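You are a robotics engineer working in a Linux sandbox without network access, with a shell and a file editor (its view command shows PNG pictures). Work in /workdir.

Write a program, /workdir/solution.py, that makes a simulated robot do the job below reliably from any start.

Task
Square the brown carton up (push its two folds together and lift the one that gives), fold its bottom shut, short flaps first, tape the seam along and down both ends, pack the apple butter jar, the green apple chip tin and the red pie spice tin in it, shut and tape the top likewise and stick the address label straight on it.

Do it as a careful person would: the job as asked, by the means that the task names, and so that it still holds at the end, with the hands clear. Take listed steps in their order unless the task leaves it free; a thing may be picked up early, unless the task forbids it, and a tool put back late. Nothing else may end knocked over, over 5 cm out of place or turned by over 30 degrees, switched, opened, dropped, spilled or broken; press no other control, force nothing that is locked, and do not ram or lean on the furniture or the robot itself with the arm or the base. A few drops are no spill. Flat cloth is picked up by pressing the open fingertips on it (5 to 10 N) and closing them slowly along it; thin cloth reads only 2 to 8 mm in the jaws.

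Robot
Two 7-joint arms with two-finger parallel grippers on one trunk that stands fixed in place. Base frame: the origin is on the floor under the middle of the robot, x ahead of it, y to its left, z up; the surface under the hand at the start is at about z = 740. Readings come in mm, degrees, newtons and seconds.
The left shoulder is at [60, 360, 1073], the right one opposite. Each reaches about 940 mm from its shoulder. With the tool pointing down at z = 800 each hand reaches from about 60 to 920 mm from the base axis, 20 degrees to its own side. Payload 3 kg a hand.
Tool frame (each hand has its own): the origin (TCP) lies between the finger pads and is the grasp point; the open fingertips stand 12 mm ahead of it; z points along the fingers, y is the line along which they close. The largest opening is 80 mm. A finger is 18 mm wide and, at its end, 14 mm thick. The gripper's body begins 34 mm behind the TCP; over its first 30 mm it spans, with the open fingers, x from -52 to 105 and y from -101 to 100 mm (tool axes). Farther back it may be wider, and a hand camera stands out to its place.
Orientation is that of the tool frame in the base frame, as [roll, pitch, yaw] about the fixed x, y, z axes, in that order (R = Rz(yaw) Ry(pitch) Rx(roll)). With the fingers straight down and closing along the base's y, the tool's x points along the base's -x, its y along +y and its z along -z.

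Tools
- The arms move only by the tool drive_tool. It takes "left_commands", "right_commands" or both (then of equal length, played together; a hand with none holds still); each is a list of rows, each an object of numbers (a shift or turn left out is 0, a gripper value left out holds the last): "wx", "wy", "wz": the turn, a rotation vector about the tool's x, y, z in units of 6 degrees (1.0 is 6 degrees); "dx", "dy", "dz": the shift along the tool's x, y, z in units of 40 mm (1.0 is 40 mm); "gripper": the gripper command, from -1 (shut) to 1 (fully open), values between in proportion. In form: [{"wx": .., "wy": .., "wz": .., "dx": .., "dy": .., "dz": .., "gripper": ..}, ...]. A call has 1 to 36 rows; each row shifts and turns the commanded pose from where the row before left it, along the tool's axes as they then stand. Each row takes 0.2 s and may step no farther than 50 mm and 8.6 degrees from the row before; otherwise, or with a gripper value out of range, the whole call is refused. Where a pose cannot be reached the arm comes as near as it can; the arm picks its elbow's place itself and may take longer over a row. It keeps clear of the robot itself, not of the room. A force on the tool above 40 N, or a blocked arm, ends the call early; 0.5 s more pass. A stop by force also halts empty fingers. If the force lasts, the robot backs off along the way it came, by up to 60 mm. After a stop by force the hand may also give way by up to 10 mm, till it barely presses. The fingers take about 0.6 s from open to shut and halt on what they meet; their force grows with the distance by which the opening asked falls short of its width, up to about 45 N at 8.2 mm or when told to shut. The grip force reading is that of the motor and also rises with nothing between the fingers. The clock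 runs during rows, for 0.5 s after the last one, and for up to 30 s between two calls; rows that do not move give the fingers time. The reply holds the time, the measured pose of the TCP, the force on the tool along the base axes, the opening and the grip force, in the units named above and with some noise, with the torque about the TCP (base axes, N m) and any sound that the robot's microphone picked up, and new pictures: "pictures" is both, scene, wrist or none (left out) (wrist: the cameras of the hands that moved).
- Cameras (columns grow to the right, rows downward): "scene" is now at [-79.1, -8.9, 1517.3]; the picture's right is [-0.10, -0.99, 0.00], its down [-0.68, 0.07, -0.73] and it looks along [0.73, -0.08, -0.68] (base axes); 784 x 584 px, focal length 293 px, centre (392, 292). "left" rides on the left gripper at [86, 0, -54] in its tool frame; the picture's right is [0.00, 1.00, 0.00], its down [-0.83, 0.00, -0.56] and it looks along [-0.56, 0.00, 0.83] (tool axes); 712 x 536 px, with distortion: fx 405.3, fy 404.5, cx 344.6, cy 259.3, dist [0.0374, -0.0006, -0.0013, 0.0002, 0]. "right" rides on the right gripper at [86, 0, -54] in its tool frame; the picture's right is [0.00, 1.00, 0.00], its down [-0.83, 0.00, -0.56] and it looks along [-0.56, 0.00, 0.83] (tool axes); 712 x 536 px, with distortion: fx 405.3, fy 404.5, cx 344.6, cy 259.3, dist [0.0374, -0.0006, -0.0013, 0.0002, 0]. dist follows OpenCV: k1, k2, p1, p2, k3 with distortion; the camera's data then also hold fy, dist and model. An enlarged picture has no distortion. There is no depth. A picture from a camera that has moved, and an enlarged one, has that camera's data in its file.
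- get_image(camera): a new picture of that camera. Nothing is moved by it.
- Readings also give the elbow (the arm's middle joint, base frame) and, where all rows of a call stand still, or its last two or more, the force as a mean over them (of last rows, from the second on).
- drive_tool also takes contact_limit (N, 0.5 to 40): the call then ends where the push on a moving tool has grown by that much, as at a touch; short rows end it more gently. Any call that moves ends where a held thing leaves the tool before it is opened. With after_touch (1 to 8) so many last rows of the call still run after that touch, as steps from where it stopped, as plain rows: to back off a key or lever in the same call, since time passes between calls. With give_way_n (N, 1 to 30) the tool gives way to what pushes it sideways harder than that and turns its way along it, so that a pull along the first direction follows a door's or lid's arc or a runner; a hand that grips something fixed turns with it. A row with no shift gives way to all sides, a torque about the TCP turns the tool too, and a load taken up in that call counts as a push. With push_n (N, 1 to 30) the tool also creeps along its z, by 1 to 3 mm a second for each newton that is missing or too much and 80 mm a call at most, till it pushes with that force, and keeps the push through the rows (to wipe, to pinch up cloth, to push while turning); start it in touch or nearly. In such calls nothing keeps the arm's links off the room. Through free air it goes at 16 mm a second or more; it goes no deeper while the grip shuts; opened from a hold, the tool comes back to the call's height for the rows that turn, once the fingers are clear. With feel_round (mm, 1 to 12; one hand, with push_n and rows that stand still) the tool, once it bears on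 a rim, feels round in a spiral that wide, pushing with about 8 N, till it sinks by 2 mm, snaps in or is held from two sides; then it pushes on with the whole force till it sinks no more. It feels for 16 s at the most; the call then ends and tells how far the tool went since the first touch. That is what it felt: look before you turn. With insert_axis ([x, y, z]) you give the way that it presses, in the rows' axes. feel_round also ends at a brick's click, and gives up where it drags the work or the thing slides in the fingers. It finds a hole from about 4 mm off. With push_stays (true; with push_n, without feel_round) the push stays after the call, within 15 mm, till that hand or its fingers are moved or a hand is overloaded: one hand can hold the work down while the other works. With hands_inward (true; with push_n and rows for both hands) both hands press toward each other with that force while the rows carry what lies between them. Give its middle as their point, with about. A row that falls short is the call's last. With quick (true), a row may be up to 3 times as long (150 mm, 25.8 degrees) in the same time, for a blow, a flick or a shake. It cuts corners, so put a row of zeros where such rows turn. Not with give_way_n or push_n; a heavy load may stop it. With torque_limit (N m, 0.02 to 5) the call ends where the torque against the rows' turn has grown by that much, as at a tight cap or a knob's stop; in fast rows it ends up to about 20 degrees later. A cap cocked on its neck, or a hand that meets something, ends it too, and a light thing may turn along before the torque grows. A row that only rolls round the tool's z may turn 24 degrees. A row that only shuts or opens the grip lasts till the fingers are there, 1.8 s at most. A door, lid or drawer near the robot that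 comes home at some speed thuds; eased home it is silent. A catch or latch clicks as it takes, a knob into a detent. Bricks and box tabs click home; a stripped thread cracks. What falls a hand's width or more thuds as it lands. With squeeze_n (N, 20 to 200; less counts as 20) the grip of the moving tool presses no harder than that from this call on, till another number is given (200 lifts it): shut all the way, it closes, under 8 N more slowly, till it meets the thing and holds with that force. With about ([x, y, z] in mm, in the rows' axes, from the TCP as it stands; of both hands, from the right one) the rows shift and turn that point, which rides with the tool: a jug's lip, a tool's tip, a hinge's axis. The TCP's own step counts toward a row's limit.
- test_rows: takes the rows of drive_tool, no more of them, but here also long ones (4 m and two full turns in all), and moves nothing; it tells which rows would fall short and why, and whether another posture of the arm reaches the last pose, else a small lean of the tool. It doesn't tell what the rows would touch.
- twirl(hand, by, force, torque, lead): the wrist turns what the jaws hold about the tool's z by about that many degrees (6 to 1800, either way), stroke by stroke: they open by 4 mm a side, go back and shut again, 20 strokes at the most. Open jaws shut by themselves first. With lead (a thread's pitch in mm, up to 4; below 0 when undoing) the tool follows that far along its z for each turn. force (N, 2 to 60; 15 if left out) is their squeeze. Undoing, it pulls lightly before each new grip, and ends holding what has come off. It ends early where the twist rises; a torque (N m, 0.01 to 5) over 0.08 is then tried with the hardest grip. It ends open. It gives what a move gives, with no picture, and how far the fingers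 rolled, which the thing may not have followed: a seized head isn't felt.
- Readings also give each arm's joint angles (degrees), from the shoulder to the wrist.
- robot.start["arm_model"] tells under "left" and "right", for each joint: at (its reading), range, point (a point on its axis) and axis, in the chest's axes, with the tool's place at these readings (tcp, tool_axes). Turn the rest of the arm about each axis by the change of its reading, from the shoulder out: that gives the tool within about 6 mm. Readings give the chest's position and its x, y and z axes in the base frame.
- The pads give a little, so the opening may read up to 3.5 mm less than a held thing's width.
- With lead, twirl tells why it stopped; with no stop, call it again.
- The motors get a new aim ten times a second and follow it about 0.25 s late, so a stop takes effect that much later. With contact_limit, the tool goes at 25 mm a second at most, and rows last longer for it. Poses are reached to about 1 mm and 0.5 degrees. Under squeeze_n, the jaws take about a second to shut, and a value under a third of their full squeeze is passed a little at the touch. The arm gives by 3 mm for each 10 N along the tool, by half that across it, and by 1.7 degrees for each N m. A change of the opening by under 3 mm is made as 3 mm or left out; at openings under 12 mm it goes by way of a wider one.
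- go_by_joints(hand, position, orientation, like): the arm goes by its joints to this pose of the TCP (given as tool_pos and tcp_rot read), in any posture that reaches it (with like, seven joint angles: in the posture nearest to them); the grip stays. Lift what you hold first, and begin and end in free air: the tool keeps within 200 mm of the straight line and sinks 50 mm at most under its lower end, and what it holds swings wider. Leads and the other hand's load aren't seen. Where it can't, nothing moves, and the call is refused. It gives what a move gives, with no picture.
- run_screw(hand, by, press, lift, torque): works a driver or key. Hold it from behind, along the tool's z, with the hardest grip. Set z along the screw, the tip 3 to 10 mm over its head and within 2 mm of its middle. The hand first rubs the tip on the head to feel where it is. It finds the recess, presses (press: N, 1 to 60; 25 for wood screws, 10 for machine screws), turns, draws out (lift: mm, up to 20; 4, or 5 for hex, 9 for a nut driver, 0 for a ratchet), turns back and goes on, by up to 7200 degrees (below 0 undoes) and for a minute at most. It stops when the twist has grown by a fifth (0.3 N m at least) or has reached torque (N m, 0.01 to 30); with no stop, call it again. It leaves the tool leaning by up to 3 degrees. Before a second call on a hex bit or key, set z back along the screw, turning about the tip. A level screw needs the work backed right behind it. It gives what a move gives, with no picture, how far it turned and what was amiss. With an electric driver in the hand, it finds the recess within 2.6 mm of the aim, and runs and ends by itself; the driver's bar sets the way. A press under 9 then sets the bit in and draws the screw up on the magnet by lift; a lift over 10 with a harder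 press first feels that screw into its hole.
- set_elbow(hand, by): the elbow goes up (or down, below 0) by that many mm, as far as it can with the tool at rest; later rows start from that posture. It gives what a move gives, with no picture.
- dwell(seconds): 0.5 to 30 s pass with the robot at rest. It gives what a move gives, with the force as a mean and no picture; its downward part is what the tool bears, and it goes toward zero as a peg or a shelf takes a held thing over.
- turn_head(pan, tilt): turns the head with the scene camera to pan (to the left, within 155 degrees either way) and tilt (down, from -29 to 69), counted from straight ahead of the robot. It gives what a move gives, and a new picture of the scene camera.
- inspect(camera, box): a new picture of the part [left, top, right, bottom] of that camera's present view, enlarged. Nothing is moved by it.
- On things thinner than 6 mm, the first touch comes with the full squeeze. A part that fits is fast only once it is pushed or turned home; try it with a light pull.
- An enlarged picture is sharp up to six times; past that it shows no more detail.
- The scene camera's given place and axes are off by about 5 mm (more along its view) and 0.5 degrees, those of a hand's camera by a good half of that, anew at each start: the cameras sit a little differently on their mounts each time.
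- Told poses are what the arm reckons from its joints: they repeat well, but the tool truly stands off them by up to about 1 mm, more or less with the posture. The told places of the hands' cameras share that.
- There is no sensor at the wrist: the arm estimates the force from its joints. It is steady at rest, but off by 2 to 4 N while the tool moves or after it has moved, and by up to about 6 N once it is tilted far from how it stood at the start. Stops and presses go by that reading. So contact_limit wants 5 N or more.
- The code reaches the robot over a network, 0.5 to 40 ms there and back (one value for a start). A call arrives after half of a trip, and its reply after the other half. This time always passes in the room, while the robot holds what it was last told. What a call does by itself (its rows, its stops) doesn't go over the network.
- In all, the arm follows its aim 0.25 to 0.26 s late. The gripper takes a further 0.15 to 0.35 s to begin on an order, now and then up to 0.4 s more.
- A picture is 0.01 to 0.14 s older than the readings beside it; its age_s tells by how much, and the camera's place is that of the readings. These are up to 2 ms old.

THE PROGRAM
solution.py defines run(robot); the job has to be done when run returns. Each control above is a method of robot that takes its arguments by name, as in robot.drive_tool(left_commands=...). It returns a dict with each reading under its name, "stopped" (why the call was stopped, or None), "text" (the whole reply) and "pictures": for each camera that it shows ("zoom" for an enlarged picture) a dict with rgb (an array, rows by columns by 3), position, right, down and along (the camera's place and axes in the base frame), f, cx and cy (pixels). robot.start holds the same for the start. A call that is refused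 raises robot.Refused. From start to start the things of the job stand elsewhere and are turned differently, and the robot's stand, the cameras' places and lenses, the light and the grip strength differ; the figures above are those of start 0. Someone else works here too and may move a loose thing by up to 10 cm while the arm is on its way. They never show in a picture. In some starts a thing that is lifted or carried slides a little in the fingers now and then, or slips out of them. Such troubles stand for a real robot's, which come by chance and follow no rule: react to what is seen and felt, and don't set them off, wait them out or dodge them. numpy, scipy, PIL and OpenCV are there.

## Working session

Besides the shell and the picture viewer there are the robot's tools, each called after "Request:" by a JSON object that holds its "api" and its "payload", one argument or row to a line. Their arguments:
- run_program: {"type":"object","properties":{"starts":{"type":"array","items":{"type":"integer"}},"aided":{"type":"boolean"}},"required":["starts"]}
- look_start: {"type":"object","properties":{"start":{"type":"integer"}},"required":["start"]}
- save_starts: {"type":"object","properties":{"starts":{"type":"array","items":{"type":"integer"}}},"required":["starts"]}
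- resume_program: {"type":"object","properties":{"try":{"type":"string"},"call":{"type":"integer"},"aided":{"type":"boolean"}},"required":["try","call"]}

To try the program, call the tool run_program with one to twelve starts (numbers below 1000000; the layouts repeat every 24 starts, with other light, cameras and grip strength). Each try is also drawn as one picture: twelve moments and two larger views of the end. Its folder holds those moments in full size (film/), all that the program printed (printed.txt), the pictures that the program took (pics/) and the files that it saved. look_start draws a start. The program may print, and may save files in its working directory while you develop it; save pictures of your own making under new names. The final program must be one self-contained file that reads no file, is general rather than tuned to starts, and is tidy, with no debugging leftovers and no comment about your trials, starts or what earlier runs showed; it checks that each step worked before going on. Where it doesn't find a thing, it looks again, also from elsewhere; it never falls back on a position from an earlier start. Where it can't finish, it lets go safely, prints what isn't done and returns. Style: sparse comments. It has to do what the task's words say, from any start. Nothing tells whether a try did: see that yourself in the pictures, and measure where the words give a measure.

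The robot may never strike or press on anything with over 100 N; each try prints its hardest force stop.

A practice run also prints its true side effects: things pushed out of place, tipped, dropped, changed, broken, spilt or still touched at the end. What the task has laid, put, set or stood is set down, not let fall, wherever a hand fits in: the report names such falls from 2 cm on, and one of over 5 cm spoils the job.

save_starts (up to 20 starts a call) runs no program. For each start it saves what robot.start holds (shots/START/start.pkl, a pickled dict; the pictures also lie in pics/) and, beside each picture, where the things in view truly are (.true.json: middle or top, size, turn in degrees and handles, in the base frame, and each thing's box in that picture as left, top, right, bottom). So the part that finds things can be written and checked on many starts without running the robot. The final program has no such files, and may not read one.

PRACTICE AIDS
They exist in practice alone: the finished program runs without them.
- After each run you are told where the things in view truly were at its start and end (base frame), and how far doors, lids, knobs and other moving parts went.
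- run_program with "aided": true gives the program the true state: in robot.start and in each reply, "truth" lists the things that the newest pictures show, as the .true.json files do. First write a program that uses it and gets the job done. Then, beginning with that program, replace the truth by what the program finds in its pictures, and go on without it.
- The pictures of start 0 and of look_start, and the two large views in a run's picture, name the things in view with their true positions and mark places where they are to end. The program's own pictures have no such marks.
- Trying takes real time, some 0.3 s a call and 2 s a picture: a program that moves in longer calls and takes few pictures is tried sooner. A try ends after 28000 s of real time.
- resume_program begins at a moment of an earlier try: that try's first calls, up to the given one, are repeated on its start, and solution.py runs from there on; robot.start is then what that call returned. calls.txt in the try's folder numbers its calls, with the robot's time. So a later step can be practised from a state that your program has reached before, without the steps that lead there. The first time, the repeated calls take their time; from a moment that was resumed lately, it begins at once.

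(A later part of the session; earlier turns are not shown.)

```bash
cd /workdir && cat src/c_eyes.py src/e_sight.py
```

```text
# ---------------------------------------------------------------- pictures

class Lens:
    """What is learnt about a camera: the table's colour in it and the error of its told place."""

    def __init__(self, mm, degrees):
        self.grey = V(150, 150, 150)
        self.error = np.zeros(6)
        self.doubt = V(mm, mm, mm, degrees, degrees, degrees)


class View:
    def __init__(self, picture, lens):
        self.lens, self.f, self.centre = lens, picture['f'], V(picture['cx'], picture['cy'])
        rgb = np.ascontiguousarray(picture['rgb'], np.uint8)
        if picture.get('dist') is not None:
            def matrix(fy):
                return np.array([[self.f, 0, picture['cx']], [0, fy, picture['cy']], [0, 0, 1]], float)
            rgb = cv2.undistort(rgb, matrix(picture['fy']), V(*picture['dist']), None, matrix(self.f))
        self.rgb = cv2.GaussianBlur(rgb.astype(np.float32), (0, 0), 0.7)
        self.size = V(rgb.shape[1], rgb.shape[0])
        axes = np.column_stack([picture['right'], picture['down'], picture['along']])
        self.told = pose(picture['position'], Rotation.from_matrix(axes).as_matrix())

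    def frame(self):
        error = self.lens.error
        return self.told @ pose(error[:3], Rotation.from_rotvec(error[3:], degrees=True).as_matrix())

    def project(self, points):
        p = carry(inverse(self.frame()), points)
        return self.centre + self.f * p[..., :2] / np.maximum(p[..., 2:], 1)

    def shows(self, uv, border=0):
        return ((uv >= border) & (uv <= self.size - 1 - border)).all(-1)

    def pixels_per_mm(self, point):
        return self.f / np.linalg.norm(point - self.told[:3, 3])

    def tone(self, colour):
        """How much each pixel is of that colour, from 0 to 1."""
        r, g, b = np.moveaxis(self.rgb / self.lens.grey.astype(np.float32), -1, 0)
        total = r + g + b + 0.4

        def ramp(value, low, high):
            return np.clip((value - low) / (high - low), 0, 1)

        warm = (r - b) / total
        if colour == 'card':
            return ramp(warm, 0.04, 0.15) * ramp((g - b) / total, 0.01, 0.05)
        if colour == 'tape':
            return ramp(warm, 0.25, 0.33) * ramp(g / (r + 0.01), 0.4, 0.5) * ramp(g / (r + 0.01), 0.78, 0.72)
        if colour == 'gold':
            return ramp((np.minimum(r, g) - b) / total, 0.13, 0.21) * ramp(g / (r + 0.01), 0.66, 0.74)
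        if colour == 'green':
            return ramp((g - np.maximum(r, b)) / total, 0.03, 0.15)
        if colour == 'red':
            return ramp((r - 1.6 * np.maximum(g, b)) / total, 0.03, 0.2)
        if colour == 'white':
            return ramp(np.minimum(r, np.minimum(g, b)), 0.3, 1.8)
        if colour == 'paper':
            return ramp(warm, 0.02, 0.04) * ramp(warm, 0.13, 0.11) * ramp(g, 0.85, 1.0)
        if colour == 'dim':
            return ramp(g, 0.8, 0.72) * ramp(warm, 0.13, 0.1)
        if colour == 'dark':
            return ramp(g, 0.6, 0.5) * ramp(warm, 0.015, -0.015)
        return ramp(abs(warm), 0.06, 0.04) * ramp(g, 0.72, 0.8)

    def learn_grey(self, points):
        """Takes the commonest colour at these points for the table's."""
        uv = self.project(points)
        colours = sample(self.rgb, uv[self.shows(uv, 4)][None])[0] + 1
        casts = colours / colours.sum(1, keepdims=True)
        plain = np.linalg.norm(casts - 1 / 3, axis=1) < 0.07
        near = np.linalg.norm(casts - np.median(casts[plain], axis=0), axis=1) < 0.015
        self.lens.grey = np.median(colours[near], axis=0)


def sample(image, uv):
    uv = uv.astype(np.float32)
    return cv2.remap(image, uv[..., 0], uv[..., 1], cv2.INTER_LINEAR, borderValue=0)


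class Plan:
    """A level grid of points, for seeing a picture from straight above."""

    def __init__(self, xs, ys, z, cell=2):
        self.xs, self.ys, self.cell = np.arange(*xs, cell), np.arange(*ys, cell), cell
        self.points = block(self.xs, self.ys, (z,)).reshape(len(self.xs), len(self.ys), 3)

    def tone(self, view, colour):
        return sample(view.tone(colour), view.project(self.points))

    def blobs(self, mask, least, opening=6, closing=0):
        """The points of each patch of at least that area, largest first."""
        mask = mask.astype(np.uint8)
        for operation, mm in ((cv2.MORPH_CLOSE, closing), (cv2.MORPH_OPEN, opening)):
            mask = cv2.morphologyEx(mask, operation, np.ones((int(mm / self.cell) | 1,) * 2, np.uint8))
        _, labels, stats, _ = cv2.connectedComponentsWithStats(mask, connectivity=4)
        areas = stats[1:, cv2.CC_STAT_AREA] * self.cell ** 2
        return [self.points[labels == i + 1][:, :2] for i in np.argsort(-areas) if areas[i] >= least]


def rectangle(points):
    """Middle, azimuth of the long side, length and width of the least rectangle round the points."""
    middle, (a, b), azimuth = cv2.minAreaRect(points.astype(np.float32))
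    return V(*middle), azimuth + (90 if b > a else 0), max(a, b), min(a, b)


def silhouette(view, solids):
    cover = np.zeros(view.rgb.shape[:2], np.uint8)
    for solid in solids:
        hull = cv2.convexHull(np.clip(view.project(solid), -2e3, 4e3).astype(np.float32))
        cv2.fillConvexPoly(cover, np.round(hull * 16).astype(np.int32), 1, shift=4)
    return cover


class Outline:
    """Points on the outline of convex solids, each matched to the picture's nearest falling edge."""

    def __init__(self, view, tone, solids, reach):
        self.view, corners = view, np.vstack(solids)
        self.scale = view.pixels_per_mm(corners.mean(0))
        uv = view.project(corners)
        spacing = max(3, np.ptp(uv, axis=0).sum() / 150)
        rows, first = [], 0
        for solid in solids:
            hull = first + cv2.convexHull(uv[first:first + len(solid)].astype(np.float32), returnPoints=False)[:, 0]
            for i, j in zip(hull, np.roll(hull, -1)):
                n = min(200, int(np.linalg.norm(uv[j] - uv[i]) / spacing + 0.7))
                rows += [(i, j, (k + 0.5) / n) for k in range(n)]
            first += len(solid)
        rows = np.array(rows).reshape(-1, 3)
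        self.i, self.j, self.t = rows[:, 0].astype(int), rows[:, 1].astype(int), rows[:, 2:]
        self.normal = unit(uv[self.j] - uv[self.i])[:, ::-1] * V(1, -1)
        here = self.points(corners)
        beyond = here[:, None] + V(2, 2 + 4 * self.scale)[:, None] * self.normal[:, None]
        keep = view.shows(here, 8) & ~sample(silhouette(view, solids), beyond).any(1)
        self.count = max(keep.sum(), 1)
        offsets = np.arange(-reach * self.scale - 2, reach * self.scale + 2.1, 0.5)
        profile = sample(tone, here[:, None] + offsets[:, None] * self.normal[:, None])
        fall, offsets = np.maximum(profile[:, :-6] - profile[:, 6:], 0), offsets[3:-3]
        peak = (fall * (1 - 0.4 * abs(offsets) / offsets[-1])).argmax(1)
        strength = fall[np.arange(len(fall)), peak]
        weight = np.maximum(fall - strength[:, None] / 2, 0) * (abs(offsets - offsets[peak, None]) < 3.1) + 1e-9
        self.edge = here + ((weight @ offsets) / weight.sum(1))[:, None] * self.normal
        self.keep = keep & (strength > 0.25 * np.ptp(np.percentile(profile, (5, 95))) + 0.04) & view.shows(self.edge, 6)

    def points(self, corners):
        return self.view.project(corners[self.i] * (1 - self.t) + corners[self.j] * self.t)

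    def misfit(self, corners):
        return ((self.points(corners) - self.edge) * self.normal).sum(1)[self.keep] / self.scale


def fit(shape, start, views, colour, reaches=(14, 6, 3, 2), lenses=(), doubt=30):
    """Fits the parameters of shape, and the errors of the given lenses, to its outline in the views.

    Returns the parameters and the share of the outline that matches, in the worst view.
    """
    n, tones = len(start), [view.tone(colour) for view in views]
    prior = np.concatenate([start, np.zeros(6 * len(lenses))])
    doubts = np.concatenate([np.broadcast_to(doubt, n)] + [lens.doubt for lens in lenses])
    p = np.concatenate([start] + [lens.error for lens in lenses])

    def corners(q):
        for k, lens in enumerate(lenses):
            lens.error = q[n + 6 * k:n + 6 * k + 6]
        return np.vstack(shape(q[:n]))

    def misfit(q):
        points = corners(q)
        return np.concatenate([outline.misfit(points) for outline in outlines])

    for reach in reaches:
        outlines = [Outline(view, tone, shape(p[:n]), reach) for view, tone in zip(views, tones)]
        r = misfit(p)
        J = np.column_stack([(misfit(p + 0.05 * axis) - r) / 0.05 for axis in np.eye(len(p))])
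        step = np.zeros(len(p))
        for width in np.geomspace(reach, reach / 4, 5):
            weighted = J.T * (0.4 / (1 + ((r + J @ step) / width) ** 2))
            step = np.linalg.solve(weighted @ J + np.diag(doubts ** -2.0), -weighted @ r - (p - prior) / doubts ** 2)
        p = p + step
        points = corners(p)
    return p[:n], min((abs(o.misfit(points)) < 1.2 + 0.7 / o.scale).sum() / o.count for o in outlines)


def best_fit(shape, starts, view, colour, least, **options):
    fits = [fit(shape, start, [view], colour, **options) for start in starts]
    place, share = max(fits, key=lambda f: f[1], default=(None, 0))
    return place if share >= least else None


def share_of(view, colour, points):
    return float(sample(view.tone(colour), view.project(points)[None]).mean())


# ---------------------------------------------------------------- finding things

Table = namedtuple('Table', 'front left leaflet')


def find_table(view):
    view.learn_grey(Plan((560, 800), (-560, 480), TABLE, 8).points.reshape(-1, 3))
    plan = Plan((200, 1150), (-700, 900), TABLE, 4)
    bare, dim = plan.tone(view, 'table') > 0.5, plan.tone(view, 'dim') > 0.5
    ahead = abs(plan.ys) < 300
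    under = (dim[:, ahead].sum(1) > 4 * bare[:, ahead].sum(1)) & (dim[:, ahead].mean(1) > 0.35) & (plan.xs < 640)
    front = plan.xs[under].max(initial=plan.xs[0]) + 8
    strip = bare[(plan.xs > front + 10) & (plan.xs < front + 100)].mean(0) > 0.3
    off = np.convolve(strip, np.ones(20), 'full')[19:] == 0
    left = plan.ys[np.argmax(off & (plan.ys > 350))] - 4
    behind = (plan.points[..., 0] > front + 250) & (plan.points[..., 0] < front + 620) & (abs(plan.points[..., 1]) < 450)
    sheets = plan.blobs((plan.tone(view, 'paper') > 0.5) & behind, 8000, 20, 12)
    leaflet = cv2.convexHull(sheets[0].astype(np.float32))[:, 0] if sheets else None
    return Table(front, left, leaflet)


def table_plan(table, z):
    return Plan((table.front - 70, table.front + 600), (table.left - 1320, table.left + 10), z)


def find_flat_carton(view, table):
    """The slots between the upper layer's flaps lie nearer to the left fold, which tells the ends apart."""
    def slots(place):
        across = [*range(-110, -60, 3), *range(60, 110, 3)]
        points = carry(standing(place, TABLE + 12), block(range(-44, -15), across, (0,))).reshape(29, -1, 3)
        shades = sample(view.rgb[..., 0], view.project(points)).mean(1)
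        return 1 - shades.min() / (np.median(shades) + 1)

    plan = table_plan(table, TABLE + 9)
    card = (plan.tone(view, 'card') > 0.5) & (plan.points[..., 0] > table.front - 15)
    for blob in plan.blobs(card, 45000, 30, 10)[:2]:
        middle, azimuth, _, _ = rectangle(blob)
        starts = [V(*middle, wrap(azimuth + turn)) for turn in (0, 90, 180, 270)]
        fits = [fit(flat_carton, start, [view], 'card', (25, 14, 6, 3, 2)) for start in starts]
        place, share = max(fits, key=lambda f: min(f[1], 0.5) + slots(f[0]))
        if share > 0.4 and slots(place) > 0.15:
            return place
    return None


def find_good(view, table, good, others=()):
    plan = table_plan(table, TABLE + good.height - 8)
    starts = [blob.mean(0) for blob in plan.blobs(plan.tone(view, good.colour) > 0.5, 900, 14)]
    starts = [p for p in starts if all(apart(p, q) > reach for q, reach in others)]
    return best_fit(lambda p: lid(good, p), starts[:5], view, good.colour, 0.6)


def find_gun(view, table):
    plan = table_plan(table, TABLE + 50)
    blobs = plan.blobs(plan.tone(view, 'red') > 0.5, 1500, 8)[:6]
    starts = []
    for hub in blobs:
        for handle in blobs:
            way = hub.mean(0) - handle.mean(0)
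            if 100 < np.linalg.norm(way) < 165 and rectangle(handle)[2] > 100:
                azimuth = azimuth_of(way) + wrap(rectangle(handle)[1] - azimuth_of(way), 180)
                starts.append(V(*(hub.mean(0) - (rot(Z, azimuth) @ V(37, 9, 0))[:2]), azimuth))
    return best_fit(gun_red_parts, starts, view, 'red', 0.6)


def find_label(view, table):
    """The label's middle and the azimuth from its free end to the end that lies on the feeder."""
    plan = table_plan(table, LABEL_Z)
    dark, white = plan.tone(view, 'dark') > 0.5, plan.tone(view, 'white')
    for feeder in plan.blobs(dark & (plan.points[..., 0] > table.front + 5), 3000, 8, 6)[:4]:
        hull = cv2.convexHull(feeder.astype(np.float32))
        if cv2.contourArea(hull) > 35000:
            continue
        near = np.linalg.norm(plan.points[..., :2] - hull[:, 0].mean(0), axis=-1) < 130
        for sheet in plan.blobs(near & (white > 0.85 * np.percentile(white[near], 95)), 4000, 10, 14)[:1]:
            middle, azimuth, _, _ = rectangle(sheet)
            place = best_fit(label_sheet, [V(*middle, azimuth)], view, 'white', 0.6, reaches=(5, 3, 2))
            if place is not None:
                ends = [share_of(view, 'dark', carry(standing(place, LABEL_Z), block((x,), range(-45, 46, 5), (0,))))
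                        + share_of(view, 'dark', carry(standing(place, LABEL_Z), block((x * 0.8,), (-48, 48), (0,))))
                        for x in (-66, 66)]
                return V(*place[:2], wrap(place[2] + (0 if ends[1] > ends[0] else 180)))
    return None


# ---------------------------------------------------------------- looking

def camera_over(point, height, back, azimuth=180):
    """A hand pose whose camera is that far above the table and looks at the point from that azimuth."""
    return pose(level(point, TABLE + height - 54) + (back - 86) * heading(azimuth), down(azimuth))


class Eyes:
    def __init__(self, arms):
        self.arms = arms
        self.lenses = {'scene': Lens(6, 0.6), 'left': Lens(3, 0.35), 'right': Lens(3, 0.35)}
        self.wide = self.table = None

    def look(self, camera):
        return View(self.arms.robot.get_image(camera=camera)['pictures'][camera], self.lenses[camera])

    def zoom(self, points):
        """An enlarged picture from the head that takes in these points."""
        uv = self.wide.project(points)
        size = self.wide.size
        half = size * np.clip((np.ptp(uv, axis=0) / size).max(), 1 / 6, 1) / 2
        middle = np.clip((uv.min(0) + uv.max(0)) / 2, half, size - half)
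        reply = self.arms.robot.inspect(camera='scene', box=[*(middle - half).tolist(), *(middle + half).tolist()])
        return View(reply['pictures']['zoom'], self.lenses['scene'])

    def zoom_at(self, point, radius, height=0):
        return self.zoom(level(point) + block((-radius, radius), (-radius, radius), (0, height)))

    def zoom_across(self, right, left):
        return self.zoom(block((self.table.front - 20, self.table.front + 560), (right, left), (TABLE,)))

    def look_over(self, hand, point, height, back, azimuth=180):
        self.arms.go(hand, camera_over(point, height, back, azimuth), jaws=80, wait=2)
        return self.look(hand)

    def survey(self):
        """Finds the table and the flat carton, and uses the carton to true up all three cameras."""
        for pan, tilt in ((0, 45), (0, 52), (8, 40)):
            reply = self.arms.call('turn_head', pan=pan, tilt=tilt)
            self.wide = View(reply['pictures']['scene'], self.lenses['scene'])
            self.table = find_table(self.wide)
            place = find_flat_carton(self.wide, self.table)
            if place is not None:
                break
        else:
            raise Trouble('the flat carton is not to be seen')
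        views = [self.zoom_at(place, 210)]
        around = Plan((self.table.front + 10, place[0] + 200), (place[1] - 350, place[1] + 350), TABLE, 8).points
        for hand, side in (('left', 105), ('right', 255)):
            views += [self.look_over(hand, place, 360, 200, azimuth) for azimuth in (180, side)]
            views[-2].learn_grey(around.reshape(-1, 3))
            self.arms.home(hand)
        lenses = list(self.lenses.values())
        place, share = fit(flat_carton, place, views, 'card', (28, 14, 6, 3, 2, 2), lenses)
        if share < 0.7:
            for lens in lenses:
                lens.error = np.zeros(6)
            raise Trouble('the cameras do not agree on where the carton lies')
        self.table = find_table(self.wide)
        return place

    def search(self, name, finder, hand):
        """Looks for a thing with the head, and then from above with that hand."""
        table, side = self.table, 1 if hand == 'left' else -1
        self.arms.home()
        halves = [(-150, table.left), (table.left - 1300, 0)][::side]
        for half in halves:
            place = finder(self.zoom_across(*half), table)
            if place is not None:
                return place
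        for y in (500, 250, 0):
            place = finder(self.look_over(hand, (min(table.front + 230, 760), side * y), 380, 230), table)
            if place is not None:
                self.arms.home(hand)
                return place
        raise Trouble(f'the {name} is not to be seen')
```

```bash
cd /workdir && cat src/f_job.py src/g_square.py src/z_run.py
```

```text
# ---------------------------------------------------------------- the job's state

Site = namedtuple('Site', 'work flat shelf')


class Job:
    def __init__(self, robot):
        self.arms = Arms(robot)
        self.eyes = Eyes(self.arms)
        self.goods = {}  # those that stand on the table
        self.packed = {}
        self.fold_heights = itertools.cycle((9, 10.5, 8))
        self.box = self.gun = self.gun_home = self.label = self.site = self.lifted = None
        self.bottom_up, self.flaps, self.tape_run = True, OPEN, False

    def rim(self):
        """The height of the upper long flaps' hinges."""
        return TABLE + 2 * LONG_HINGE + (FLAP if self.bottom_up else CARD / 2) + 0.5

    def on_box(self, along, across, z):
        return level(self.box, z) + along * heading(self.box[2]) + across * heading(self.box[2] + 90)

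    def attempt(self, step, tries=3):
        """Repeats a step, which looks afresh each time, until it works."""
        for tries_left in reversed(range(tries)):
            try:
                return step(self)
            except Trouble as trouble:
                if not tries_left:
                    raise
                print(f'Trying again: {trouble}')
                self.arms.let_go()

    def locate_good(self, good):
        others = [(self.gun, 170)]
        self.goods[good] = self.eyes.search(good.name, lambda view, table: find_good(view, table, good, others), 'left')

    def locate_flat_carton(self):
        self.arms.home()
        place = find_flat_carton(self.eyes.zoom_at(self.box, 230), self.eyes.table)
        self.box = self.eyes.search('flat carton', find_flat_carton, 'left') if place is None else place

    def locate_box(self, name, shape, guesses=((),), doubt=(), above=0):
        """Fits the carton's place near where it should be, and any further parameters from their guesses."""
        self.arms.home()
        options = dict(doubt=V(30, 30, 15, *doubt))
        for radius, shifts in ((150, (0,)), (250, (-70, 0, 70))):
            views = [self.eyes.zoom_at(self.box, radius, 260)]
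            starts = [V(*self.box + shift, *guess) for shift in block(shifts, shifts, (0,)) for guess in guesses]
            found = best_fit(shape, starts, views[0], 'card', 0.7, reaches=(30, 20, 10, 5, 3, 2), **options)
            if found is not None:
                break
        else:
            raise Trouble(f'the carton is not seen {name}')
        if above:
            views.append(self.eyes.look_over('left', found, above, 170, found[2] + 180))
            found, _ = fit(shape, found, views, 'card', (5, 3, 2), **options)
            self.arms.home('left')
        self.box = found[:3]
        return found[3:], views


def look_round(job):
    """Finds everything and picks the places to work at."""
    eyes = job.eyes
    job.arms.home()
    job.box = eyes.survey()
    job.gun = job.gun_home = eyes.search('tape gun', find_gun, 'right')
    job.label = eyes.search('address label', find_label, 'right')
    for good in GOODS:
        job.locate_good(good)
    feeder_side = feeder_outline(job.label)[:, 1].max()
    table = eyes.table
    free_to = table.front + 380 if table.leaflet is None else table.leaflet[:, 0].min()
    x = max(table.front + 90, min(610, free_to - 225))
    flat = V(x, max(40, feeder_side + 305), -90)
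    # This place and turn of the seam leave the taping arm the most room in its joints.
    y, azimuth = (np.interp(x, (525, 610, 645), values) for values in ((80, 10, -15), (10, 1, -3)))
    work = V(x, max(y, feeder_side + 130), azimuth)
    job.site = Site(work, flat, max(flat[1] + 335, job.box[1] + 250))


# ---------------------------------------------------------------- the jar and the tins

HAND_POINTS = np.vstack([block((-9, 9), (-54, -40, 40, 54), (TIP,)), block((-9, 9), (-66, 66), (-9,)),
                         block((-28, 28), range(-102, 103, 17), (-37,)), block((-52,), (-20, 20), (-45,)),
                         block((50, 68, 86), (-13, 13), (-37,)), block((105,), (-13, 13), (-52,))])
FIRM, SHALLOW = 18, 2  # how far under a good's top the TCP holds it


def clasp(place, z, azimuth, tilt):
    """A hand pose with the camera toward the azimuth; a positive tilt raises the camera."""
    side = heading(azimuth)
    return pose(level(place, z), aim(sin(tilt) * side - cos(tilt) * Z, side))


def best_clasp(good, goods, tilts, depth):
    """The left hand's grasp that keeps clearest of the other goods and of its joints' limits, or None."""
    options = []
    for tilt in tilts:
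        for azimuth in range(75, 256, 15):
            T = clasp(goods[good], TABLE + good.height - depth, azimuth, tilt)
            points = carry(T, HAND_POINTS)
            room = min([apart(p, place) - other.radius for other, place in goods.items() if other != good
                        for p in points[points[:, 2] < TABLE + other.height + 8]], default=50)
            margin = leeway('left', T, shifted(T, 110 * Z)) if room > 7 else -1
            if margin > 5:
                options.append((min(room, 25) + min(margin, 25) - 0.3 * abs(tilt) - 0.04 * abs(azimuth - 180), tilt, T))
    return max(options, key=lambda option: option[0])[1:] if options else None


def packable(good, goods):
    return best_clasp(good, goods, [good.tilt], SHALLOW) is not None


def holds(arms, good):
    return abs(arms.opening('left') + 1.5 - 2 * good.lid_radius) < 6


def take_good(job, good, T):
    arms, top = job.arms, TABLE + good.height
    arms.go('left', [shifted(T, 130 * Z), pose(level(T[:3, 3], top + 50), T[:3, :3])], jaws=80)
    arms.go('left', pose(level(T[:3, 3], top + 26), T[:3, :3]), step=15, wait=2)
    place = best_fit(lambda p: lid(good, p), [T[:2, 3]], job.eyes.look('left'), good.colour, 0.4, reaches=(10, 5, 3))
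    if place is None or apart(place, T[:3, 3]) > 10:
        raise Trouble(f'the {good.name} is not where it was')
    T = pose(level(place, T[2, 3]), T[:3, :3])
    if arms.go('left', T, step=10, wait=1, contact_limit=9):
        raise Trouble(f'the fingers struck the {good.name}')
    arms.grip('left', 0)
    if not holds(arms, good):
        raise Trouble(f'the fingers missed the {good.name}')
    return T


def shelf_places(job, good):
    """Free places beside the working area from which this good, and those already there, can be packed."""
    table, shelf = job.eyes.table, job.site.shelf
    near = max(table.front + 50, 480)
    spots = block(np.arange(near, 810, 20), np.arange(shelf, table.left - 45, 20), (0,))[:, :2]
    for spacing, spot in itertools.product((95, 75), sorted(spots, key=lambda p: p[0] + 0.7 * p[1])):
        goods = {**job.goods, good: spot}
        if all(apart(spot, place) > spacing for other, place in goods.items() if other != good):
            if all(packable(other, goods) for other in goods if other == good or shelved(job, other)):
                yield spot


def shelved(job, good):
    return job.goods[good][1] > job.site.shelf - 8 and packable(good, job.goods)


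def plan_aside(job):
    """The next good to put aside, with the hand's poses for taking it and for setting it down."""
    for good in sorted(GOODS, key=lambda g: -g.tilt):
        grasp = None if shelved(job, good) else best_clasp(good, job.goods, (0, -15, -25, -35, -42), FIRM)
        for spot in shelf_places(job, good) if grasp else ():
            release = best_clasp(good, {**job.goods, good: spot}, [grasp[0]], FIRM)
            if release:
                return good, grasp[1], release[1]
    raise Trouble('the goods stand so that the hand cannot put them aside')


def put_one_aside(job):
    arms = job.arms
    for good in GOODS:
        job.locate_good(good)
    if all(shelved(job, good) for good in GOODS):
        return
    good, T, U = plan_aside(job)
    T = take_good(job, good, T)
    arms.go('left', [shifted(T, 92 * Z), shifted(U, 92 * Z), shifted(U, 22 * Z)], step=28)
    if not holds(arms, good):
        raise Trouble(f'the {good.name} slipped out of the fingers')
    arms.go('left', U, step=5, wait=1, contact_limit=7)
    arms.grip('left', 80)
    arms.go('left', shifted(U, 110 * Z), step=25)
    job.goods[good] = U[:2, 3]


def make_room(job):
    for _ in range(6):
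        if all(shelved(job, good) for good in GOODS):
            return
        job.attempt(put_one_aside)
    raise Trouble('the goods are still in the way')


# ---------------------------------------------------------------- squaring the carton up

def slide_carton(job):
    """Draws the flat carton, with two fingertips on it, to where both hands get at its folds."""
    def fingers(place, turn):
        return pose(level(place, TABLE + 25), down(180 + turn))

    arms = job.arms
    for _ in range(6):
        job.locate_flat_carton()
        goal = job.site.flat
        turn = np.clip(wrap(goal[2] - job.box[2]), -110, 110)
        if apart(job.box, goal) < 12 and abs(turn) < 5:
            return
        T = fingers(job.box, -turn / 2)
        hand = 'left' if leeway('left', T, shifted(T, 120 * Z)) > 10 else 'right'
        if leeway(hand, fingers(goal, turn / 2)) < 10:
            goal = V(goal[0], 0)
        arms.go(hand, [shifted(T, 120 * Z), shifted(T, 12 * Z)], jaws=80)
        arms.go(hand, shifted(T, -3 * Z), step=4)
        arms.go(hand, [], wait=4, push_n=12)
        arms.sync(hand)
        T = arms.aimed[hand]
        way = [T] * 3 + [pose(V(T[0, 3], goal[1], T[2, 3]), T[:3, :3]), pose(level(goal, T[2, 3]), down(180 + turn / 2))]
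        arms.go(hand, way, step=12, turn=4, push_n=12)
        arms.sync(hand)
        arms.go(hand, shifted(arms.aimed[hand], 120 * Z), wait=2)
        arms.sync(hand)
        job.box = V(*goal[:2], job.box[2] + turn)
    raise Trouble('the flat carton does not follow the fingers')


class Folds:
    """Hand poses at the lying carton: u runs along the wall on the table, from its middle to the right."""
    LEFT_TIP, OPENING = V(-9, 0, TIP), 36

    def __init__(self, arms, place, corner):
        self.arms, self.right = arms, heading(place[2])
        self.ahead = np.cross(Z, self.right)
        self.origin = level(place) - 70 * cos(corner) * self.right

    def left_at(self, u, z, lean=0):
        R = aim(rot(self.ahead, -lean) @ -Z, -self.right)
        return pose(self.origin + u * self.right + z * Z - R @ self.LEFT_TIP, R)

    def right_tip(self, finger):
        return V(0, finger * self.OPENING / 2, TIP)

    def right_at(self, u, z, lean=20, finger=-1):
        R = aim(rot(self.ahead, lean) @ -Z, -self.ahead)
        return pose(self.origin + u * self.right + z * Z - R @ self.right_tip(finger), R)

    def where(self, hand, tip):
        p = carry(self.arms.pose(hand), tip) - self.origin
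        return p @ self.right, p[2]

    def squeeze(self):
        return (self.arms.force('right') - self.arms.force('left')) @ self.right / 2


def open_carton(job, height):
    """Pushes the folds together, the right one at that height, and lifts it; the right hand stays on it."""
    arms = job.arms
    folds = Folds(arms, job.box, 2)

    def beside(inward):
        return folds.left_at(inward - 114, 1.5), folds.right_at(254 - inward, height)

    def tips():
        return folds.where('left', folds.LEFT_TIP)[0], folds.where('right', folds.right_tip(-1))[0]

    def follow(legs, **options):
        """Each leg: the corner's angle, the fingers' preload, the left end's rise and the left hand's lean."""
        lefts = [folds.left_at(left + 140 * (1 - cos(corner)) - 4 * sin(corner) + 200 * (1 - cos(rise)) + preload,
                               1.5 + 200 * sin(rise), lean) for corner, preload, rise, lean in legs]
        rights = [folds.right_at(right - preload, 140 * sin(corner) + 1) for corner, preload, _, _ in legs]
        arms.move(lefts, rights, **options)

    arms.move(folds.left_at(-114, 130), folds.right_at(254, 130), jaws={'left': 45, 'right': folds.OPENING})
    arms.move(folds.left_at(-114, 35), folds.right_at(254, 40), step=30)
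    if arms.move(*beside(0), step=8, wait=2, contact_limit=12):
        raise Trouble('a finger struck the flat carton')
    idle, inward = folds.squeeze(), 12
    while True:
        arms.move(*beside(inward), step=3, wait=2)
        if folds.squeeze() - idle > 29:
            break
        inward += min(8, (32 - folds.squeeze() + idle) * 0.42)
        if inward > 42:
            arms.move(*beside(0), step=5)
            raise Trouble('the folds do not push back')
    left, right = tips()
    give = (inward - 114 - left + right - 254 + inward) / 2
    follow([(6, give, 0, 0), (10, give, 0, 0), (14, give * 0.8, 0, 0), (20, give * 0.45, 0, 0)], step=5, wait=1)
    if right - left - np.ptp(tips()) < 4.2:
        arms.move(*[[near, far] for near, far in zip(beside(14), beside(0))], step=5)
        raise Trouble('the fold does not give')
    follow([(30, 4, 0, 0), (40, 2, 0, 0), (48, 1, 0, 0), (54, 1, 2, 14), (62, 1, 4, 27), (72, 0, 7, 38),
            (80, 0, 7, 40), (88, 0, 7, 40)], step=7, turn=4)
    T = arms.aimed['right']
    arms.go('right', [T] * 4 + [shifted(T, -15 * folds.right)], step=4, push_n=17, push_stays=True)
    T = arms.aimed['left']
    arms.go('left', [shifted(T, -15 * folds.right), shifted(T, 20 * Z - 45 * folds.right)], step=8)
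    arms.go('left', [shifted(T, 130 * Z - 110 * folds.right), HOME['left']])
    return folds


def overbend(job, folds, seconds):
    """Leans the walls well past upright and holds them there, since card springs back."""
    arms, tip = job.arms, folds.right_tip(1)
    arms.go('right', shifted(arms.aimed['right'], -25 * folds.right), step=5, push_n=14)
    foot = folds.where('right', tip)[0] - 140 * cos(104)

    def on_corner(corner, dz, lean=4):
        return folds.right_at(foot + 140 * cos(corner), 140 * sin(corner) + dz, lean, 1)

    arms.go('right', [on_corner(110, 5, 14), on_corner(117, 4, 8), on_corner(125, 4), on_corner(133, 4)], step=7)
    arms.go('right', [], wait=8, push_n=9, push_stays=True)
    arms.call('dwell', seconds=seconds)
    u, z = folds.where('right', tip)
    foot, dz = u - 140 * cos(135), z - 140 * sin(135)
    arms.go('right', [on_corner(corner, dz - 2) for corner in (128, 120, 112, 105, 97, 90)] + [on_corner(90, dz + 12)], step=7)
    arms.go('right', [on_corner(90, dz + 90), HOME['right']], wait=2)
    arms.sync()
    job.box = V(*(folds.origin + (foot - 100) * folds.right)[:2], job.box[2])


def locate_lying(job):
    (corner,), _ = job.locate_box('opened up', lambda p: lying_carton(p[:3], p[3]), [(90,)], (20,))
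    return corner


def square_up(job):
    slide_carton(job)
    overbend(job, open_carton(job, next(job.fold_heights)), 28)
    corner = locate_lying(job)
    if abs(corner - 90) > 8:
        raise Trouble(f'the carton stands at {corner:.0f} degrees, not square')


def hang_by_flap(job, hinge, way):
    """Pinches a level flap whose hinge lies along `way` from the hand, lifts the carton and lets it hang."""
    arms = job.arms
    R = aim(cos(20) * way - sin(20) * Z, np.cross(Z, way))
    T = pose(hinge - 47 * R[:, 2], R)
    arms.swing('left', shifted(T, 130 * Z - 110 * R[:, 2]), wrist_over('left', T)[1])
    arms.go('left', [shifted(T, 50 * Z - 80 * R[:, 2]), shifted(T, -55 * R[:, 2])], jaws=78)
    arms.go('left', T, step=15)
    if not 1 < arms.grip('left', 0, wait=3) < 7:
        raise Trouble('the fingers missed the flap')
    return T


def stand_bottom_up(job):
    arms, work = job.arms, job.site.work
    corner = locate_lying(job)
    right = heading(job.box[2])
    ahead = np.cross(Z, right)
    T = hang_by_flap(job, level(job.box, TABLE + 145) + 70 * cos(corner) * right - LONG_HINGE * ahead, ahead)
    hanging = pose(level(job.box, TABLE + 290), down(90))
    U = pose(level(work, TABLE + 223) + HALF_WIDTH * heading(work[2] + 90), down(work[2] + 180))
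    arms.go('left', [shifted(T, 50 * Z), between(shifted(T, 130 * Z), hanging, 0.5), hanging, shifted(U, 45 * Z)], step=25, turn=6)
    arms.go('left', U, step=8, wait=2)
    arms.grip('left', 30)
    arms.go('left', shifted(U, 60 * Z), step=15)
    job.box = work.copy()
    locate_standing(job, OPEN)


# ---------------------------------------------------------------- the job

STEPS = (  # what it is, how it is done and how often it may be tried
    ('finding the things', look_round, 2),
    ('making room', make_room, 1),
    ('squaring the carton up', square_up, 4),
    ('standing it bottom up', stand_bottom_up, 3),
    ('folding the bottom shut', fold_flaps, 4),
    ('taping the bottom', tape_seam, 3),
    ('tipping the carton on end', tip_on_end, 3),
    ('standing it upright', stand_upright, 3),
    ('spreading the top flaps', spread_long_flaps, 3),
    *((f'packing the {good.name}', partial(pack_good, good), 4) for good in GOODS),
    ('raising the top flaps', erect_long_flaps, 3),
    ('folding the top shut', fold_flaps, 4),
    ('taping the top', tape_seam, 3),
    ('putting the tape gun back', return_gun, 3),
    ('sticking the label on', stick_label, 1),
    ('pressing the label down', press_label, 2))


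def run(robot):
    job = Job(robot)
    for k, (_, step, tries) in enumerate(STEPS):
        try:
            job.attempt(step, tries)
        except Exception as trouble:
            print(f'Stopped: {trouble}. Not done: {", ".join(name for name, _, _ in STEPS[k:])}.')
            job.arms.let_go()
            return
    print('The carton is packed, taped and labelled.')
```

```bash
cd /workdir && cat src/h_close.py src/j_pack.py src/k_label.py
```

```text
# ---------------------------------------------------------------- folding the flaps

def locate_standing(job, *guesses, close=False):
    """Finds the standing carton and the angles of its upper flaps, which are like one of the guesses."""
    def shape(p):
        return standing_carton(p[:3], p[3:7], p[7], job.bottom_up)

    above = job.rim() - TABLE + 290 if close else 0
    found, views = job.locate_box('standing', shape, [(*flaps, 90) for flaps in guesses], (6, 6, 6, 6, 4), above)
    job.flaps = found[:4]
    if close:
        job.flaps[NEAR] = near_flap_angle(job, views[1], found[4])
    return views


def near_flap_angle(job, view, corner):
    """This flap is no part of the outline, so it is found by the sharp line of its free edge."""
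    sharp = np.hypot(*np.gradient(np.log(view.rgb[..., 0] + 20)))

    def sharpness(angle):
        flap = standing_carton(job.box, OPEN + angle, corner, job.bottom_up)[3 * NEAR + 1]
        edges = flap[[1, 3], None] + np.linspace(0.3, 0.7, 30)[:, None] * (flap[5] - flap[1])
        return np.median(sample(sharp, view.project(edges)), axis=1).max()

    return max(range(-4, 80, 2), key=sharpness)


def touching(R, point, normal):
    """The pose with axes R whose fingertips touch, at point, a face with that outward normal."""
    return pose(point - R @ V(9 * np.clip(-5 * R[:, 0] @ normal, -1, 1), 0, TIP), R)


def preload(angle):
    return np.interp(angle, (0, 30), (3, 1))


def fold_short(hand, job, start):
    """Shut fingertips follow a short flap's edge past level: the left hand the near one, the right the far one."""
    arms, sign = job.arms, 1 if hand == 'left' else -1
    inward, side = sign * heading(job.box[2]), sign * heading(job.box[2] + 90)
    hinge = job.on_box(-sign * HALF_LENGTH, sign * 27, job.rim() - 4)
    most = 108 if job.bottom_up else 104

    def edge(angle, dz):
        lean = 0 if hand == 'left' else np.interp(angle, (20, 65), (20, 0))
        R = aim(-cos(lean) * Z - sin(lean) * side, side)
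        tip = hinge + (70 * sin(angle) - 4) * inward + (70 * cos(angle) + 1.75 * sin(angle) + dz) * Z + 9 * side
        return pose(tip - R @ V(9, 0, TIP), R)

    start = start if start > 8 else 0
    arms.go(hand, [edge(start, 70), edge(start, 14)], jaws=0, step=30)
    arms.go(hand, edge(start, -preload(start)), step=7, wait=1)
    arms.go(hand, [edge(a, -preload(a)) for a in np.linspace(start + 5, start + 30, 6)], step=6)
    arms.go(hand, [edge(a, -1) for a in np.linspace(start + 40, most, 8)], step=10, wait=3)
    arms.go(hand, [edge(a, 2) for a in np.linspace(most, 50, 5)] + [edge(50, 15)], step=14)
    arms.go(hand, [edge(50, 110), HOME[hand]])


def long_edge(job, hand, angle, dz):
    """Shut fingertips on the edge of the long flap on that hand's side."""
    inward = heading(job.box[2] + (-90 if hand == 'left' else 90))
    tilt = np.interp(angle, (0, 55), (10 if hand == 'left' else 28, 42))
    R = aim(sin(tilt) * inward - cos(tilt) * Z, -inward)
    along, outer = sin(angle) * inward + cos(angle) * Z, sin(angle) * Z - cos(angle) * inward
    edge = level(job.box, job.rim()) - HALF_WIDTH * inward + 70 * along + (1.75 + 9 * max(0, sin(angle + tilt - 90))) * outer
    return pose(edge + dz * Z - TIP * R[:, 2], R)


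def long_arc(job, hand, first, last, steps):
    return [long_edge(job, hand, a, -preload(a)) for a in np.linspace(first, last, steps)]


def leave_long(job, hand):
    arms = job.arms
    arms.go(hand, [long_edge(job, hand, a, 3) for a in np.linspace(90, 35, 5)] + [long_edge(job, hand, 35, 40)], step=14)
    arms.go(hand, [long_edge(job, hand, 20, 100), HOME[hand]])


def fold_right_long(job, start):
    """The left hand keeps both short flaps down until the long one is over them."""
    arms, left, start = job.arms, heading(job.box[2] + 90), start - 3.5

    def hold(dz):
        return pose(job.on_box(0, 33, job.rim() - 4 + TIP + dz), down(job.box[2] + 90))

    over = long_edge(job, 'right', start, 20)
    arms.move([hold(150), hold(55)], [shifted(over, 70 * Z - 60 * left), over], jaws={'left': 80, 'right': 0}, step=30)
    arms.go('left', hold(1), step=8, wait=1)
    arms.go('right', long_arc(job, 'right', start, start, 1), step=7, wait=2)
    arms.go('right', long_arc(job, 'right', start + 5, 35, 8), step=7)
    arms.go('left', [hold(30), shifted(hold(90), 4 * left), shifted(hold(170), 60 * left), HOME['left']], step=30)
    arms.go('right', long_arc(job, 'right', 45, 91, 6), step=9, wait=3)
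    leave_long(job, 'right')


def fold_left_long(job, start):
    arms, start = job.arms, start - 1
    arms.go('left', [long_edge(job, 'left', start, 80), long_edge(job, 'left', start, 14)], jaws=0, step=30)
    arms.go('left', long_arc(job, 'left', start, start, 1), step=7, wait=1)
    arms.go('left', long_arc(job, 'left', start + 5, 30, 7) + long_arc(job, 'left', 40, 91, 6), step=9, wait=3)
    leave_long(job, 'left')


def fold_flaps(job):
    """The short flaps first. Each one springs back to about its rest angle until tape holds it."""
    order = ((NEAR, partial(fold_short, 'left'), 57), (FAR, partial(fold_short, 'right'), 57),
             (RIGHT, fold_right_long, 41), (LEFT, fold_left_long, 41))
    locate_standing(job, job.flaps, close=True)
    for k, (flap, fold, rest) in enumerate(order):
        if any(job.flaps[later] > angle - 16 for later, _, angle in order[k:]):
            continue
        before = job.flaps.copy()
        fold(job, before[flap])
        job.flaps[flap] = rest
        locate_standing(job, job.flaps, before, close=True)
        if job.flaps[flap] <= rest - 16:
            raise Trouble('a flap has not stayed folded')


# ---------------------------------------------------------------- turning over and packing

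def stands_on_end(job):
    """From the head, the carton looks much the same either way up, so a hand looks too."""
    shapes = (lambda p: carton_on_end(p[:3], p[3:]), lambda p: standing_carton(p[:3], p[3:], 90, False))
    job.arms.home()
    views = [job.eyes.zoom_at(job.box, 220, 260), job.eyes.look_over('left', job.box, 480, 130, job.box[2] + 180)]
    job.arms.home()
    for shifts in ((0,), (-70, 0, 70)):
        fits = [(*fit(shape, V(*job.box + shift, *OPEN), views, 'card', (30, 20, 10, 5, 3, 2), doubt=V(30, 30, 15, 2, 2, 2, 2)), k)
                for k, shape in enumerate(shapes) for shift in block(shifts, shifts, (0,))]
        found, share, k = max(fits, key=lambda f: f[1])
        if share > 0.6:
            job.box = found[:3]
            return k == 0
    raise Trouble('the carton is not seen standing')


def tip_on_end(job):
    """Two level hands take the carton by its long walls and turn it a quarter, its bottom going away."""
    if stands_on_end(job) or not seam_taped(job, *locate_standing(job, SHUT)):
        return
    arms, start = job.arms, job.box.copy()
    ahead, left = heading(start[2]), heading(start[2] + 90)
    back, up = 62, 150
    reach = HALF_LENGTH + CARD / 2 + back
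    end = V(job.site.work[0] + 60, max(100, job.site.work[1] + 40), TABLE)

    def hands(legs, off):
        """Each leg: the angle turned, the height of the grip and how far it has come to the end."""
        grip = level(start) - back * ahead
        return [[pose(grip + t * (end - grip) + z * Z + side * (85.5 + off) * left, rot(left, angle - 20) @ aim(-side * left, Z))
                 for angle, z, t in legs] for side in (1, -1)]

    arms.move(*hands([(0, 240, 0)], 55), jaws={'left': 34, 'right': 34})
    arms.move(*hands([(0, up, 0)], 16), step=25)
    arms.move(*hands([(0, up, 0)], -4), step=5, wait=2)
    way = [(a, up * cos(a) + reach * sin(a) + 14, a / 90) for a in range(0, 91, 10)]
    arms.move(*hands(way, -4), step=15, turn=6)
    arms.move(*hands([(90, reach - 1, 1)], -4), step=4, wait=1)
    arms.move(*hands([(90, reach - 1, 1)], 10), step=5)
    arms.move(*hands([(90, reach + 50, 1)], 30), step=25)
    job.box = V(*(end + (LONG_HINGE + FLAP - up) * ahead)[:2], start[2])
    if not stands_on_end(job):
        raise Trouble('the carton has not turned over')


def stand_upright(job):
    arms, work = job.arms, job.site.work
    if stands_on_end(job):
        ahead = heading(job.box[2])
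        T = hang_by_flap(job, level(job.box, TABLE + 2 * HALF_LENGTH + CARD / 2) - SHORT_HINGE * ahead, ahead)
        hanging = pose(level(job.box, TABLE + 270), down(job.box[2] + 90))
        U = pose(level(work, TABLE + 150) + HALF_LENGTH * heading(work[2]), down(work[2] + 90))
        way = [shifted(T, 50 * Z), between(shifted(T, 90 * Z), hanging, 0.5), hanging, shifted(U, 45 * Z)]
        arms.go('left', way, step=25, turn=6)
        arms.go('left', U, step=8, wait=2)
        arms.grip('left', 30)
        arms.go('left', shifted(U, 60 * Z), step=15)
        job.box = work.copy()
        if stands_on_end(job):
            raise Trouble('the carton has not come upright')
    job.bottom_up = False
    locate_standing(job, OPEN)


def spread_long_flaps(job):
    """Bends them outward, so that the hand's body can come down to the rim."""
    def at(hand, angle, off=0, up=0):
        inward = heading(job.box[2] + (-90 if hand == 'left' else 90))
        along, inner = sin(angle) * inward + cos(angle) * Z, cos(angle) * inward - sin(angle) * Z
        point = level(job.box, job.rim() + up) - HALF_WIDTH * inward + 48 * along + (1.75 + off) * inner
        return touching(aim(sin(20) * inward - cos(20) * Z, -inward), point, inner)

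    arms = job.arms
    locate_standing(job, job.flaps, close=True)
    arms.move(*[[at(h, 0, -30, 120), at(h, 0, 16, 50)] for h in HANDS], jaws={'left': 60, 'right': 60})
    arms.move(*[[at(h, 0, 16)] + [at(h, a) for a in range(-10, -101, -15)] for h in HANDS], step=10, wait=2)
    arms.move(*[[at(h, -70), at(h, -45, 5), at(h, -45, 5, 100), HOME[h]] for h in HANDS], step=25)
    locate_standing(job, SPREAD, OPEN)
    if job.flaps[[LEFT, RIGHT]].max() > -30:
        raise Trouble('the long flaps have not stayed spread')


def erect_long_flaps(job):
    """Pushes them just past upright; they spring back to lean out a little, clear of the short flaps."""
    def at(hand, angle, off=0, up=0):
        inward = heading(job.box[2] + (-90 if hand == 'left' else 90))
        along, outer = sin(angle) * inward + cos(angle) * Z, sin(angle) * Z - cos(angle) * inward
        R = aim(sin(22) * inward - cos(22) * Z, -inward)
        point = level(job.box, job.rim() + up) - (HALF_WIDTH + off) * inward + 52 * along + 1.75 * outer
        return pose(point - R @ V(-9, 0, TIP), R)

    arms = job.arms
    locate_standing(job, job.flaps)
    arms.move(*[[at(h, -50, 35, 100), at(h, -50, 35)] for h in HANDS], jaws={'left': 60, 'right': 60}, step=30)
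    arms.move(*[[at(h, a) for a in np.linspace(-50, 7, 6)] for h in HANDS], step=12, wait=2)
    arms.move(*[[at(h, -38), at(h, -38, 20, 100), HOME[h]] for h in HANDS], step=25)
    locate_standing(job, SPREAD / 4, SPREAD)
    if job.flaps[[LEFT, RIGHT]].min() < -25:
        raise Trouble('the long flaps have not come up')


def goods_inside(job):
    """The goods seen in the open carton, each with its place along it."""
    view = job.eyes.look_over('left', job.box, 350, 100, job.box[2] + 180)
    inside = {}
    for good in GOODS:
        plan = Plan((job.box[0] - 100, job.box[0] + 100), (job.box[1] - 70, job.box[1] + 70), TABLE + good.height)
        for blob in plan.blobs(plan.tone(view, good.colour) > 0.5, 500, 14)[:1]:
            place, share = fit(lambda p: placed(pose(6 * Z), lid(good, p)), blob.mean(0), [view], good.colour)
            inside[good] = level((place if share > 0.5 else blob.mean(0)) - job.box[:2], 0) @ heading(job.box[2])
    return inside


def pack_good(good, job):
    """The jar goes to the far end, the green tin to the near one and the small red tin between them."""
    arms = job.arms
    locate_standing(job, job.flaps)
    inside = goods_inside(job) if job.lifted == good else job.packed
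    if good not in inside:
        job.locate_good(good)
        grasp = best_clasp(good, job.goods, [good.tilt], SHALLOW)
        if grasp is None:
            raise Trouble(f'the hand cannot get at the {good.name}')
        T = take_good(job, good, grasp[1])
        job.lifted = good
        lower_into_box(job, good, T, np.mean(list(inside.values())) if len(inside) == 2 else good.along)
        inside = goods_inside(job)
    if good not in inside:
        raise Trouble(f'the {good.name} is not seen in the carton')
    job.packed = inside
    del job.goods[good]


def lower_into_box(job, good, T, along):
    """Goes as deep as the hand's body lets it, which comes to lie on the spread flaps."""
    arms, width = job.arms, job.arms.opening('left')
    z = job.rim() + 2 - 37 * cos(good.tilt) + 22 * abs(sin(good.tilt))
    high = job.rim() + FLAP + good.height + 15
    arms.go('left', pose(level(T[:3, 3], high), T[:3, :3]), step=25)
    for across in (0, 12, -12):
        U = clasp(job.on_box(along, across, 0), z, job.box[2] + 180, good.tilt)
        arms.go('left', [pose(level(U[:3, 3], max(z + 62, arms.aimed['left'][2, 3])), U[:3, :3]), shifted(U, 62 * Z)], step=25, wait=1)
        if not holds(arms, good):
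            raise Trouble(f'the {good.name} slipped out of the fingers')
        if not arms.go('left', U, step=5, wait=1, contact_limit=14) or arms.pose('left')[2, 3] < z + 12:
            break
        arms.go('left', shifted(U, 62 * Z), step=15)
    else:
        raise Trouble(f'there is no room for the {good.name} in the carton')
    arms.go('left', shifted(arms.aimed['left'], -5 * Z), step=3, wait=1)
    arms.grip('left', width + 12)
    arms.go('left', pose(level(U[:3, 3], high), U[:3, :3]), step=25)


# ---------------------------------------------------------------- the label

LABEL_ACROSS = -28  # as on the leaflet, it lies toward the front wall


def pinch_at(hand, tip, azimuth, pitch):
    """One finger over the other, their tips at that point and the camera on the arm's own side."""
    R = aim(cos(pitch) * heading(azimuth) - sin(pitch) * Z, heading(azimuth + (90 if hand == 'left' else -90)))
    return pose(tip - TIP * R[:, 2], R)


def locate_label(job):
    place = job.eyes.search('address label', find_label, 'right')
    hand = max(HANDS, key=lambda h: leeway(h, camera_over(place, 270, 110, place[2] + 180)))
    view = job.eyes.look_over(hand, place, 270, 110, place[2] + 180)
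    job.arms.home()
    place = best_fit(label_sheet, [place], view, 'white', 0.6, reaches=(8, 4, 2))
    if place is None:
        raise Trouble('the address label is not where it was')
    job.label = place


def take_label(job):
    """Pinches the end that stands out from the feeder and peels the label back off its liner."""
    locate_label(job)
    arms, place = job.arms, job.label

    def at(hand, along, dz):
        return pinch_at(hand, level(place, LABEL_Z + dz) + (along - 41) * heading(place[2]), place[2], 42)

    def white_on_feeder():
        view = job.eyes.look(hand)
        return share_of(view, 'white', carry(standing(place, LABEL_Z), block(range(-20, 41, 5), range(-25, 26, 5), (0,))))

    hand = max(HANDS, key=lambda h: min(wrist_over(h, at(h, *leg))[0] for leg in ((-14, 0), (46, 112))))
    arms.swing(hand, at(hand, 10, 150), wrist_over(hand, at(hand, -14, 0))[1])
    arms.go(hand, [at(hand, 10, 150), at(hand, -14, 45)], jaws=40, step=25)
    arms.go(hand, [at(hand, -14, 3), at(hand, 0, 0)], step=8, wait=1)
    before = white_on_feeder()
    if before < 0.25:
        raise Trouble('the address label is not under the fingers')
    arms.go(hand, at(hand, 0, 10), jaws=0, step=2, wait=3)
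    arms.go(hand, [at(hand, n - n * cos(45), n * sin(45)) for n in (18, 48, 88, 128, 158)], step=8, wait=2)
    if white_on_feeder() > before / 2:
        arms.grip(hand, 40)
        raise Trouble('the address label has stayed on the feeder')
    return hand


def stick_label(job):
    """Lets the hanging end land first and lays the rest down from there."""
    locate_standing(job, SHUT, close=True)
    hand = job.attempt(take_label)
    arms, azimuth = job.arms, job.box[2]
    far_end = job.on_box(54, LABEL_ACROSS, job.rim() + 2)

    def at(along, dz):
        return pinch_at(hand, far_end + along * heading(azimuth) + dz * Z, azimuth, 40)

    arms.go(hand, [shifted(arms.aimed[hand], 50 * Z), at(-57, 130), at(-57, 88)], step=25, wait=3)
    arms.go(hand, [at(-57, 76), at(-68, 66), at(-80, 47), at(-89, 28), at(-93, 19)], step=4, wait=1)
    arms.grip(hand, 20, wait=3)
    arms.go(hand, [at(-105, 21), at(-125, 24)], step=3, wait=1)
    arms.go(hand, at(-130, 70), step=10)


def label_on_top(job):
    """The label's place on the carton: along, across and the angle to the seam."""
    view = locate_standing(job, SHUT, close=True)[1]
    top = standing(job.box, job.rim() + 2)
    plan = Plan((job.box[0] - 110, job.box[0] + 110), (job.box[1] - 80, job.box[1] + 80), top[2, 3])
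    sheets = plan.blobs((plan.tone(view, 'card') < 0.3) & (plan.tone(view, 'white') > 0.55), 4000, 10, 14)
    starts = [V(0, LABEL_ACROSS, 0)] + [V(*carry(inverse(top), level(m))[:2], wrap(a - job.box[2], 180))
                                        for m, a, _, _ in map(rectangle, sheets[:1])]
    place = best_fit(lambda p: placed(top @ pose(-LABEL_Z * Z), label_sheet(p)), starts, view, 'white', 0.6)
    if place is None:
        raise Trouble('the address label is not seen on the carton')
    return place


def press_label(job):
    arms = job.arms
    along, across, _ = label_on_top(job)
    for offset in (42, 14, -14, -42):
        T = pose(job.on_box(along + offset, across, job.rim() + 2 + TIP), down(job.box[2] + 180))
        arms.go('left', shifted(T, 14 * Z), jaws=30, step=25)
        arms.go('left', shifted(T, -4 * Z), step=5, wait=2)
        arms.go('left', shifted(T, 14 * Z), step=8)
    skew = label_on_top(job)[2]
    if abs(skew) > 5:
        print(f'The label lies {abs(skew):.0f} degrees askew.')
```

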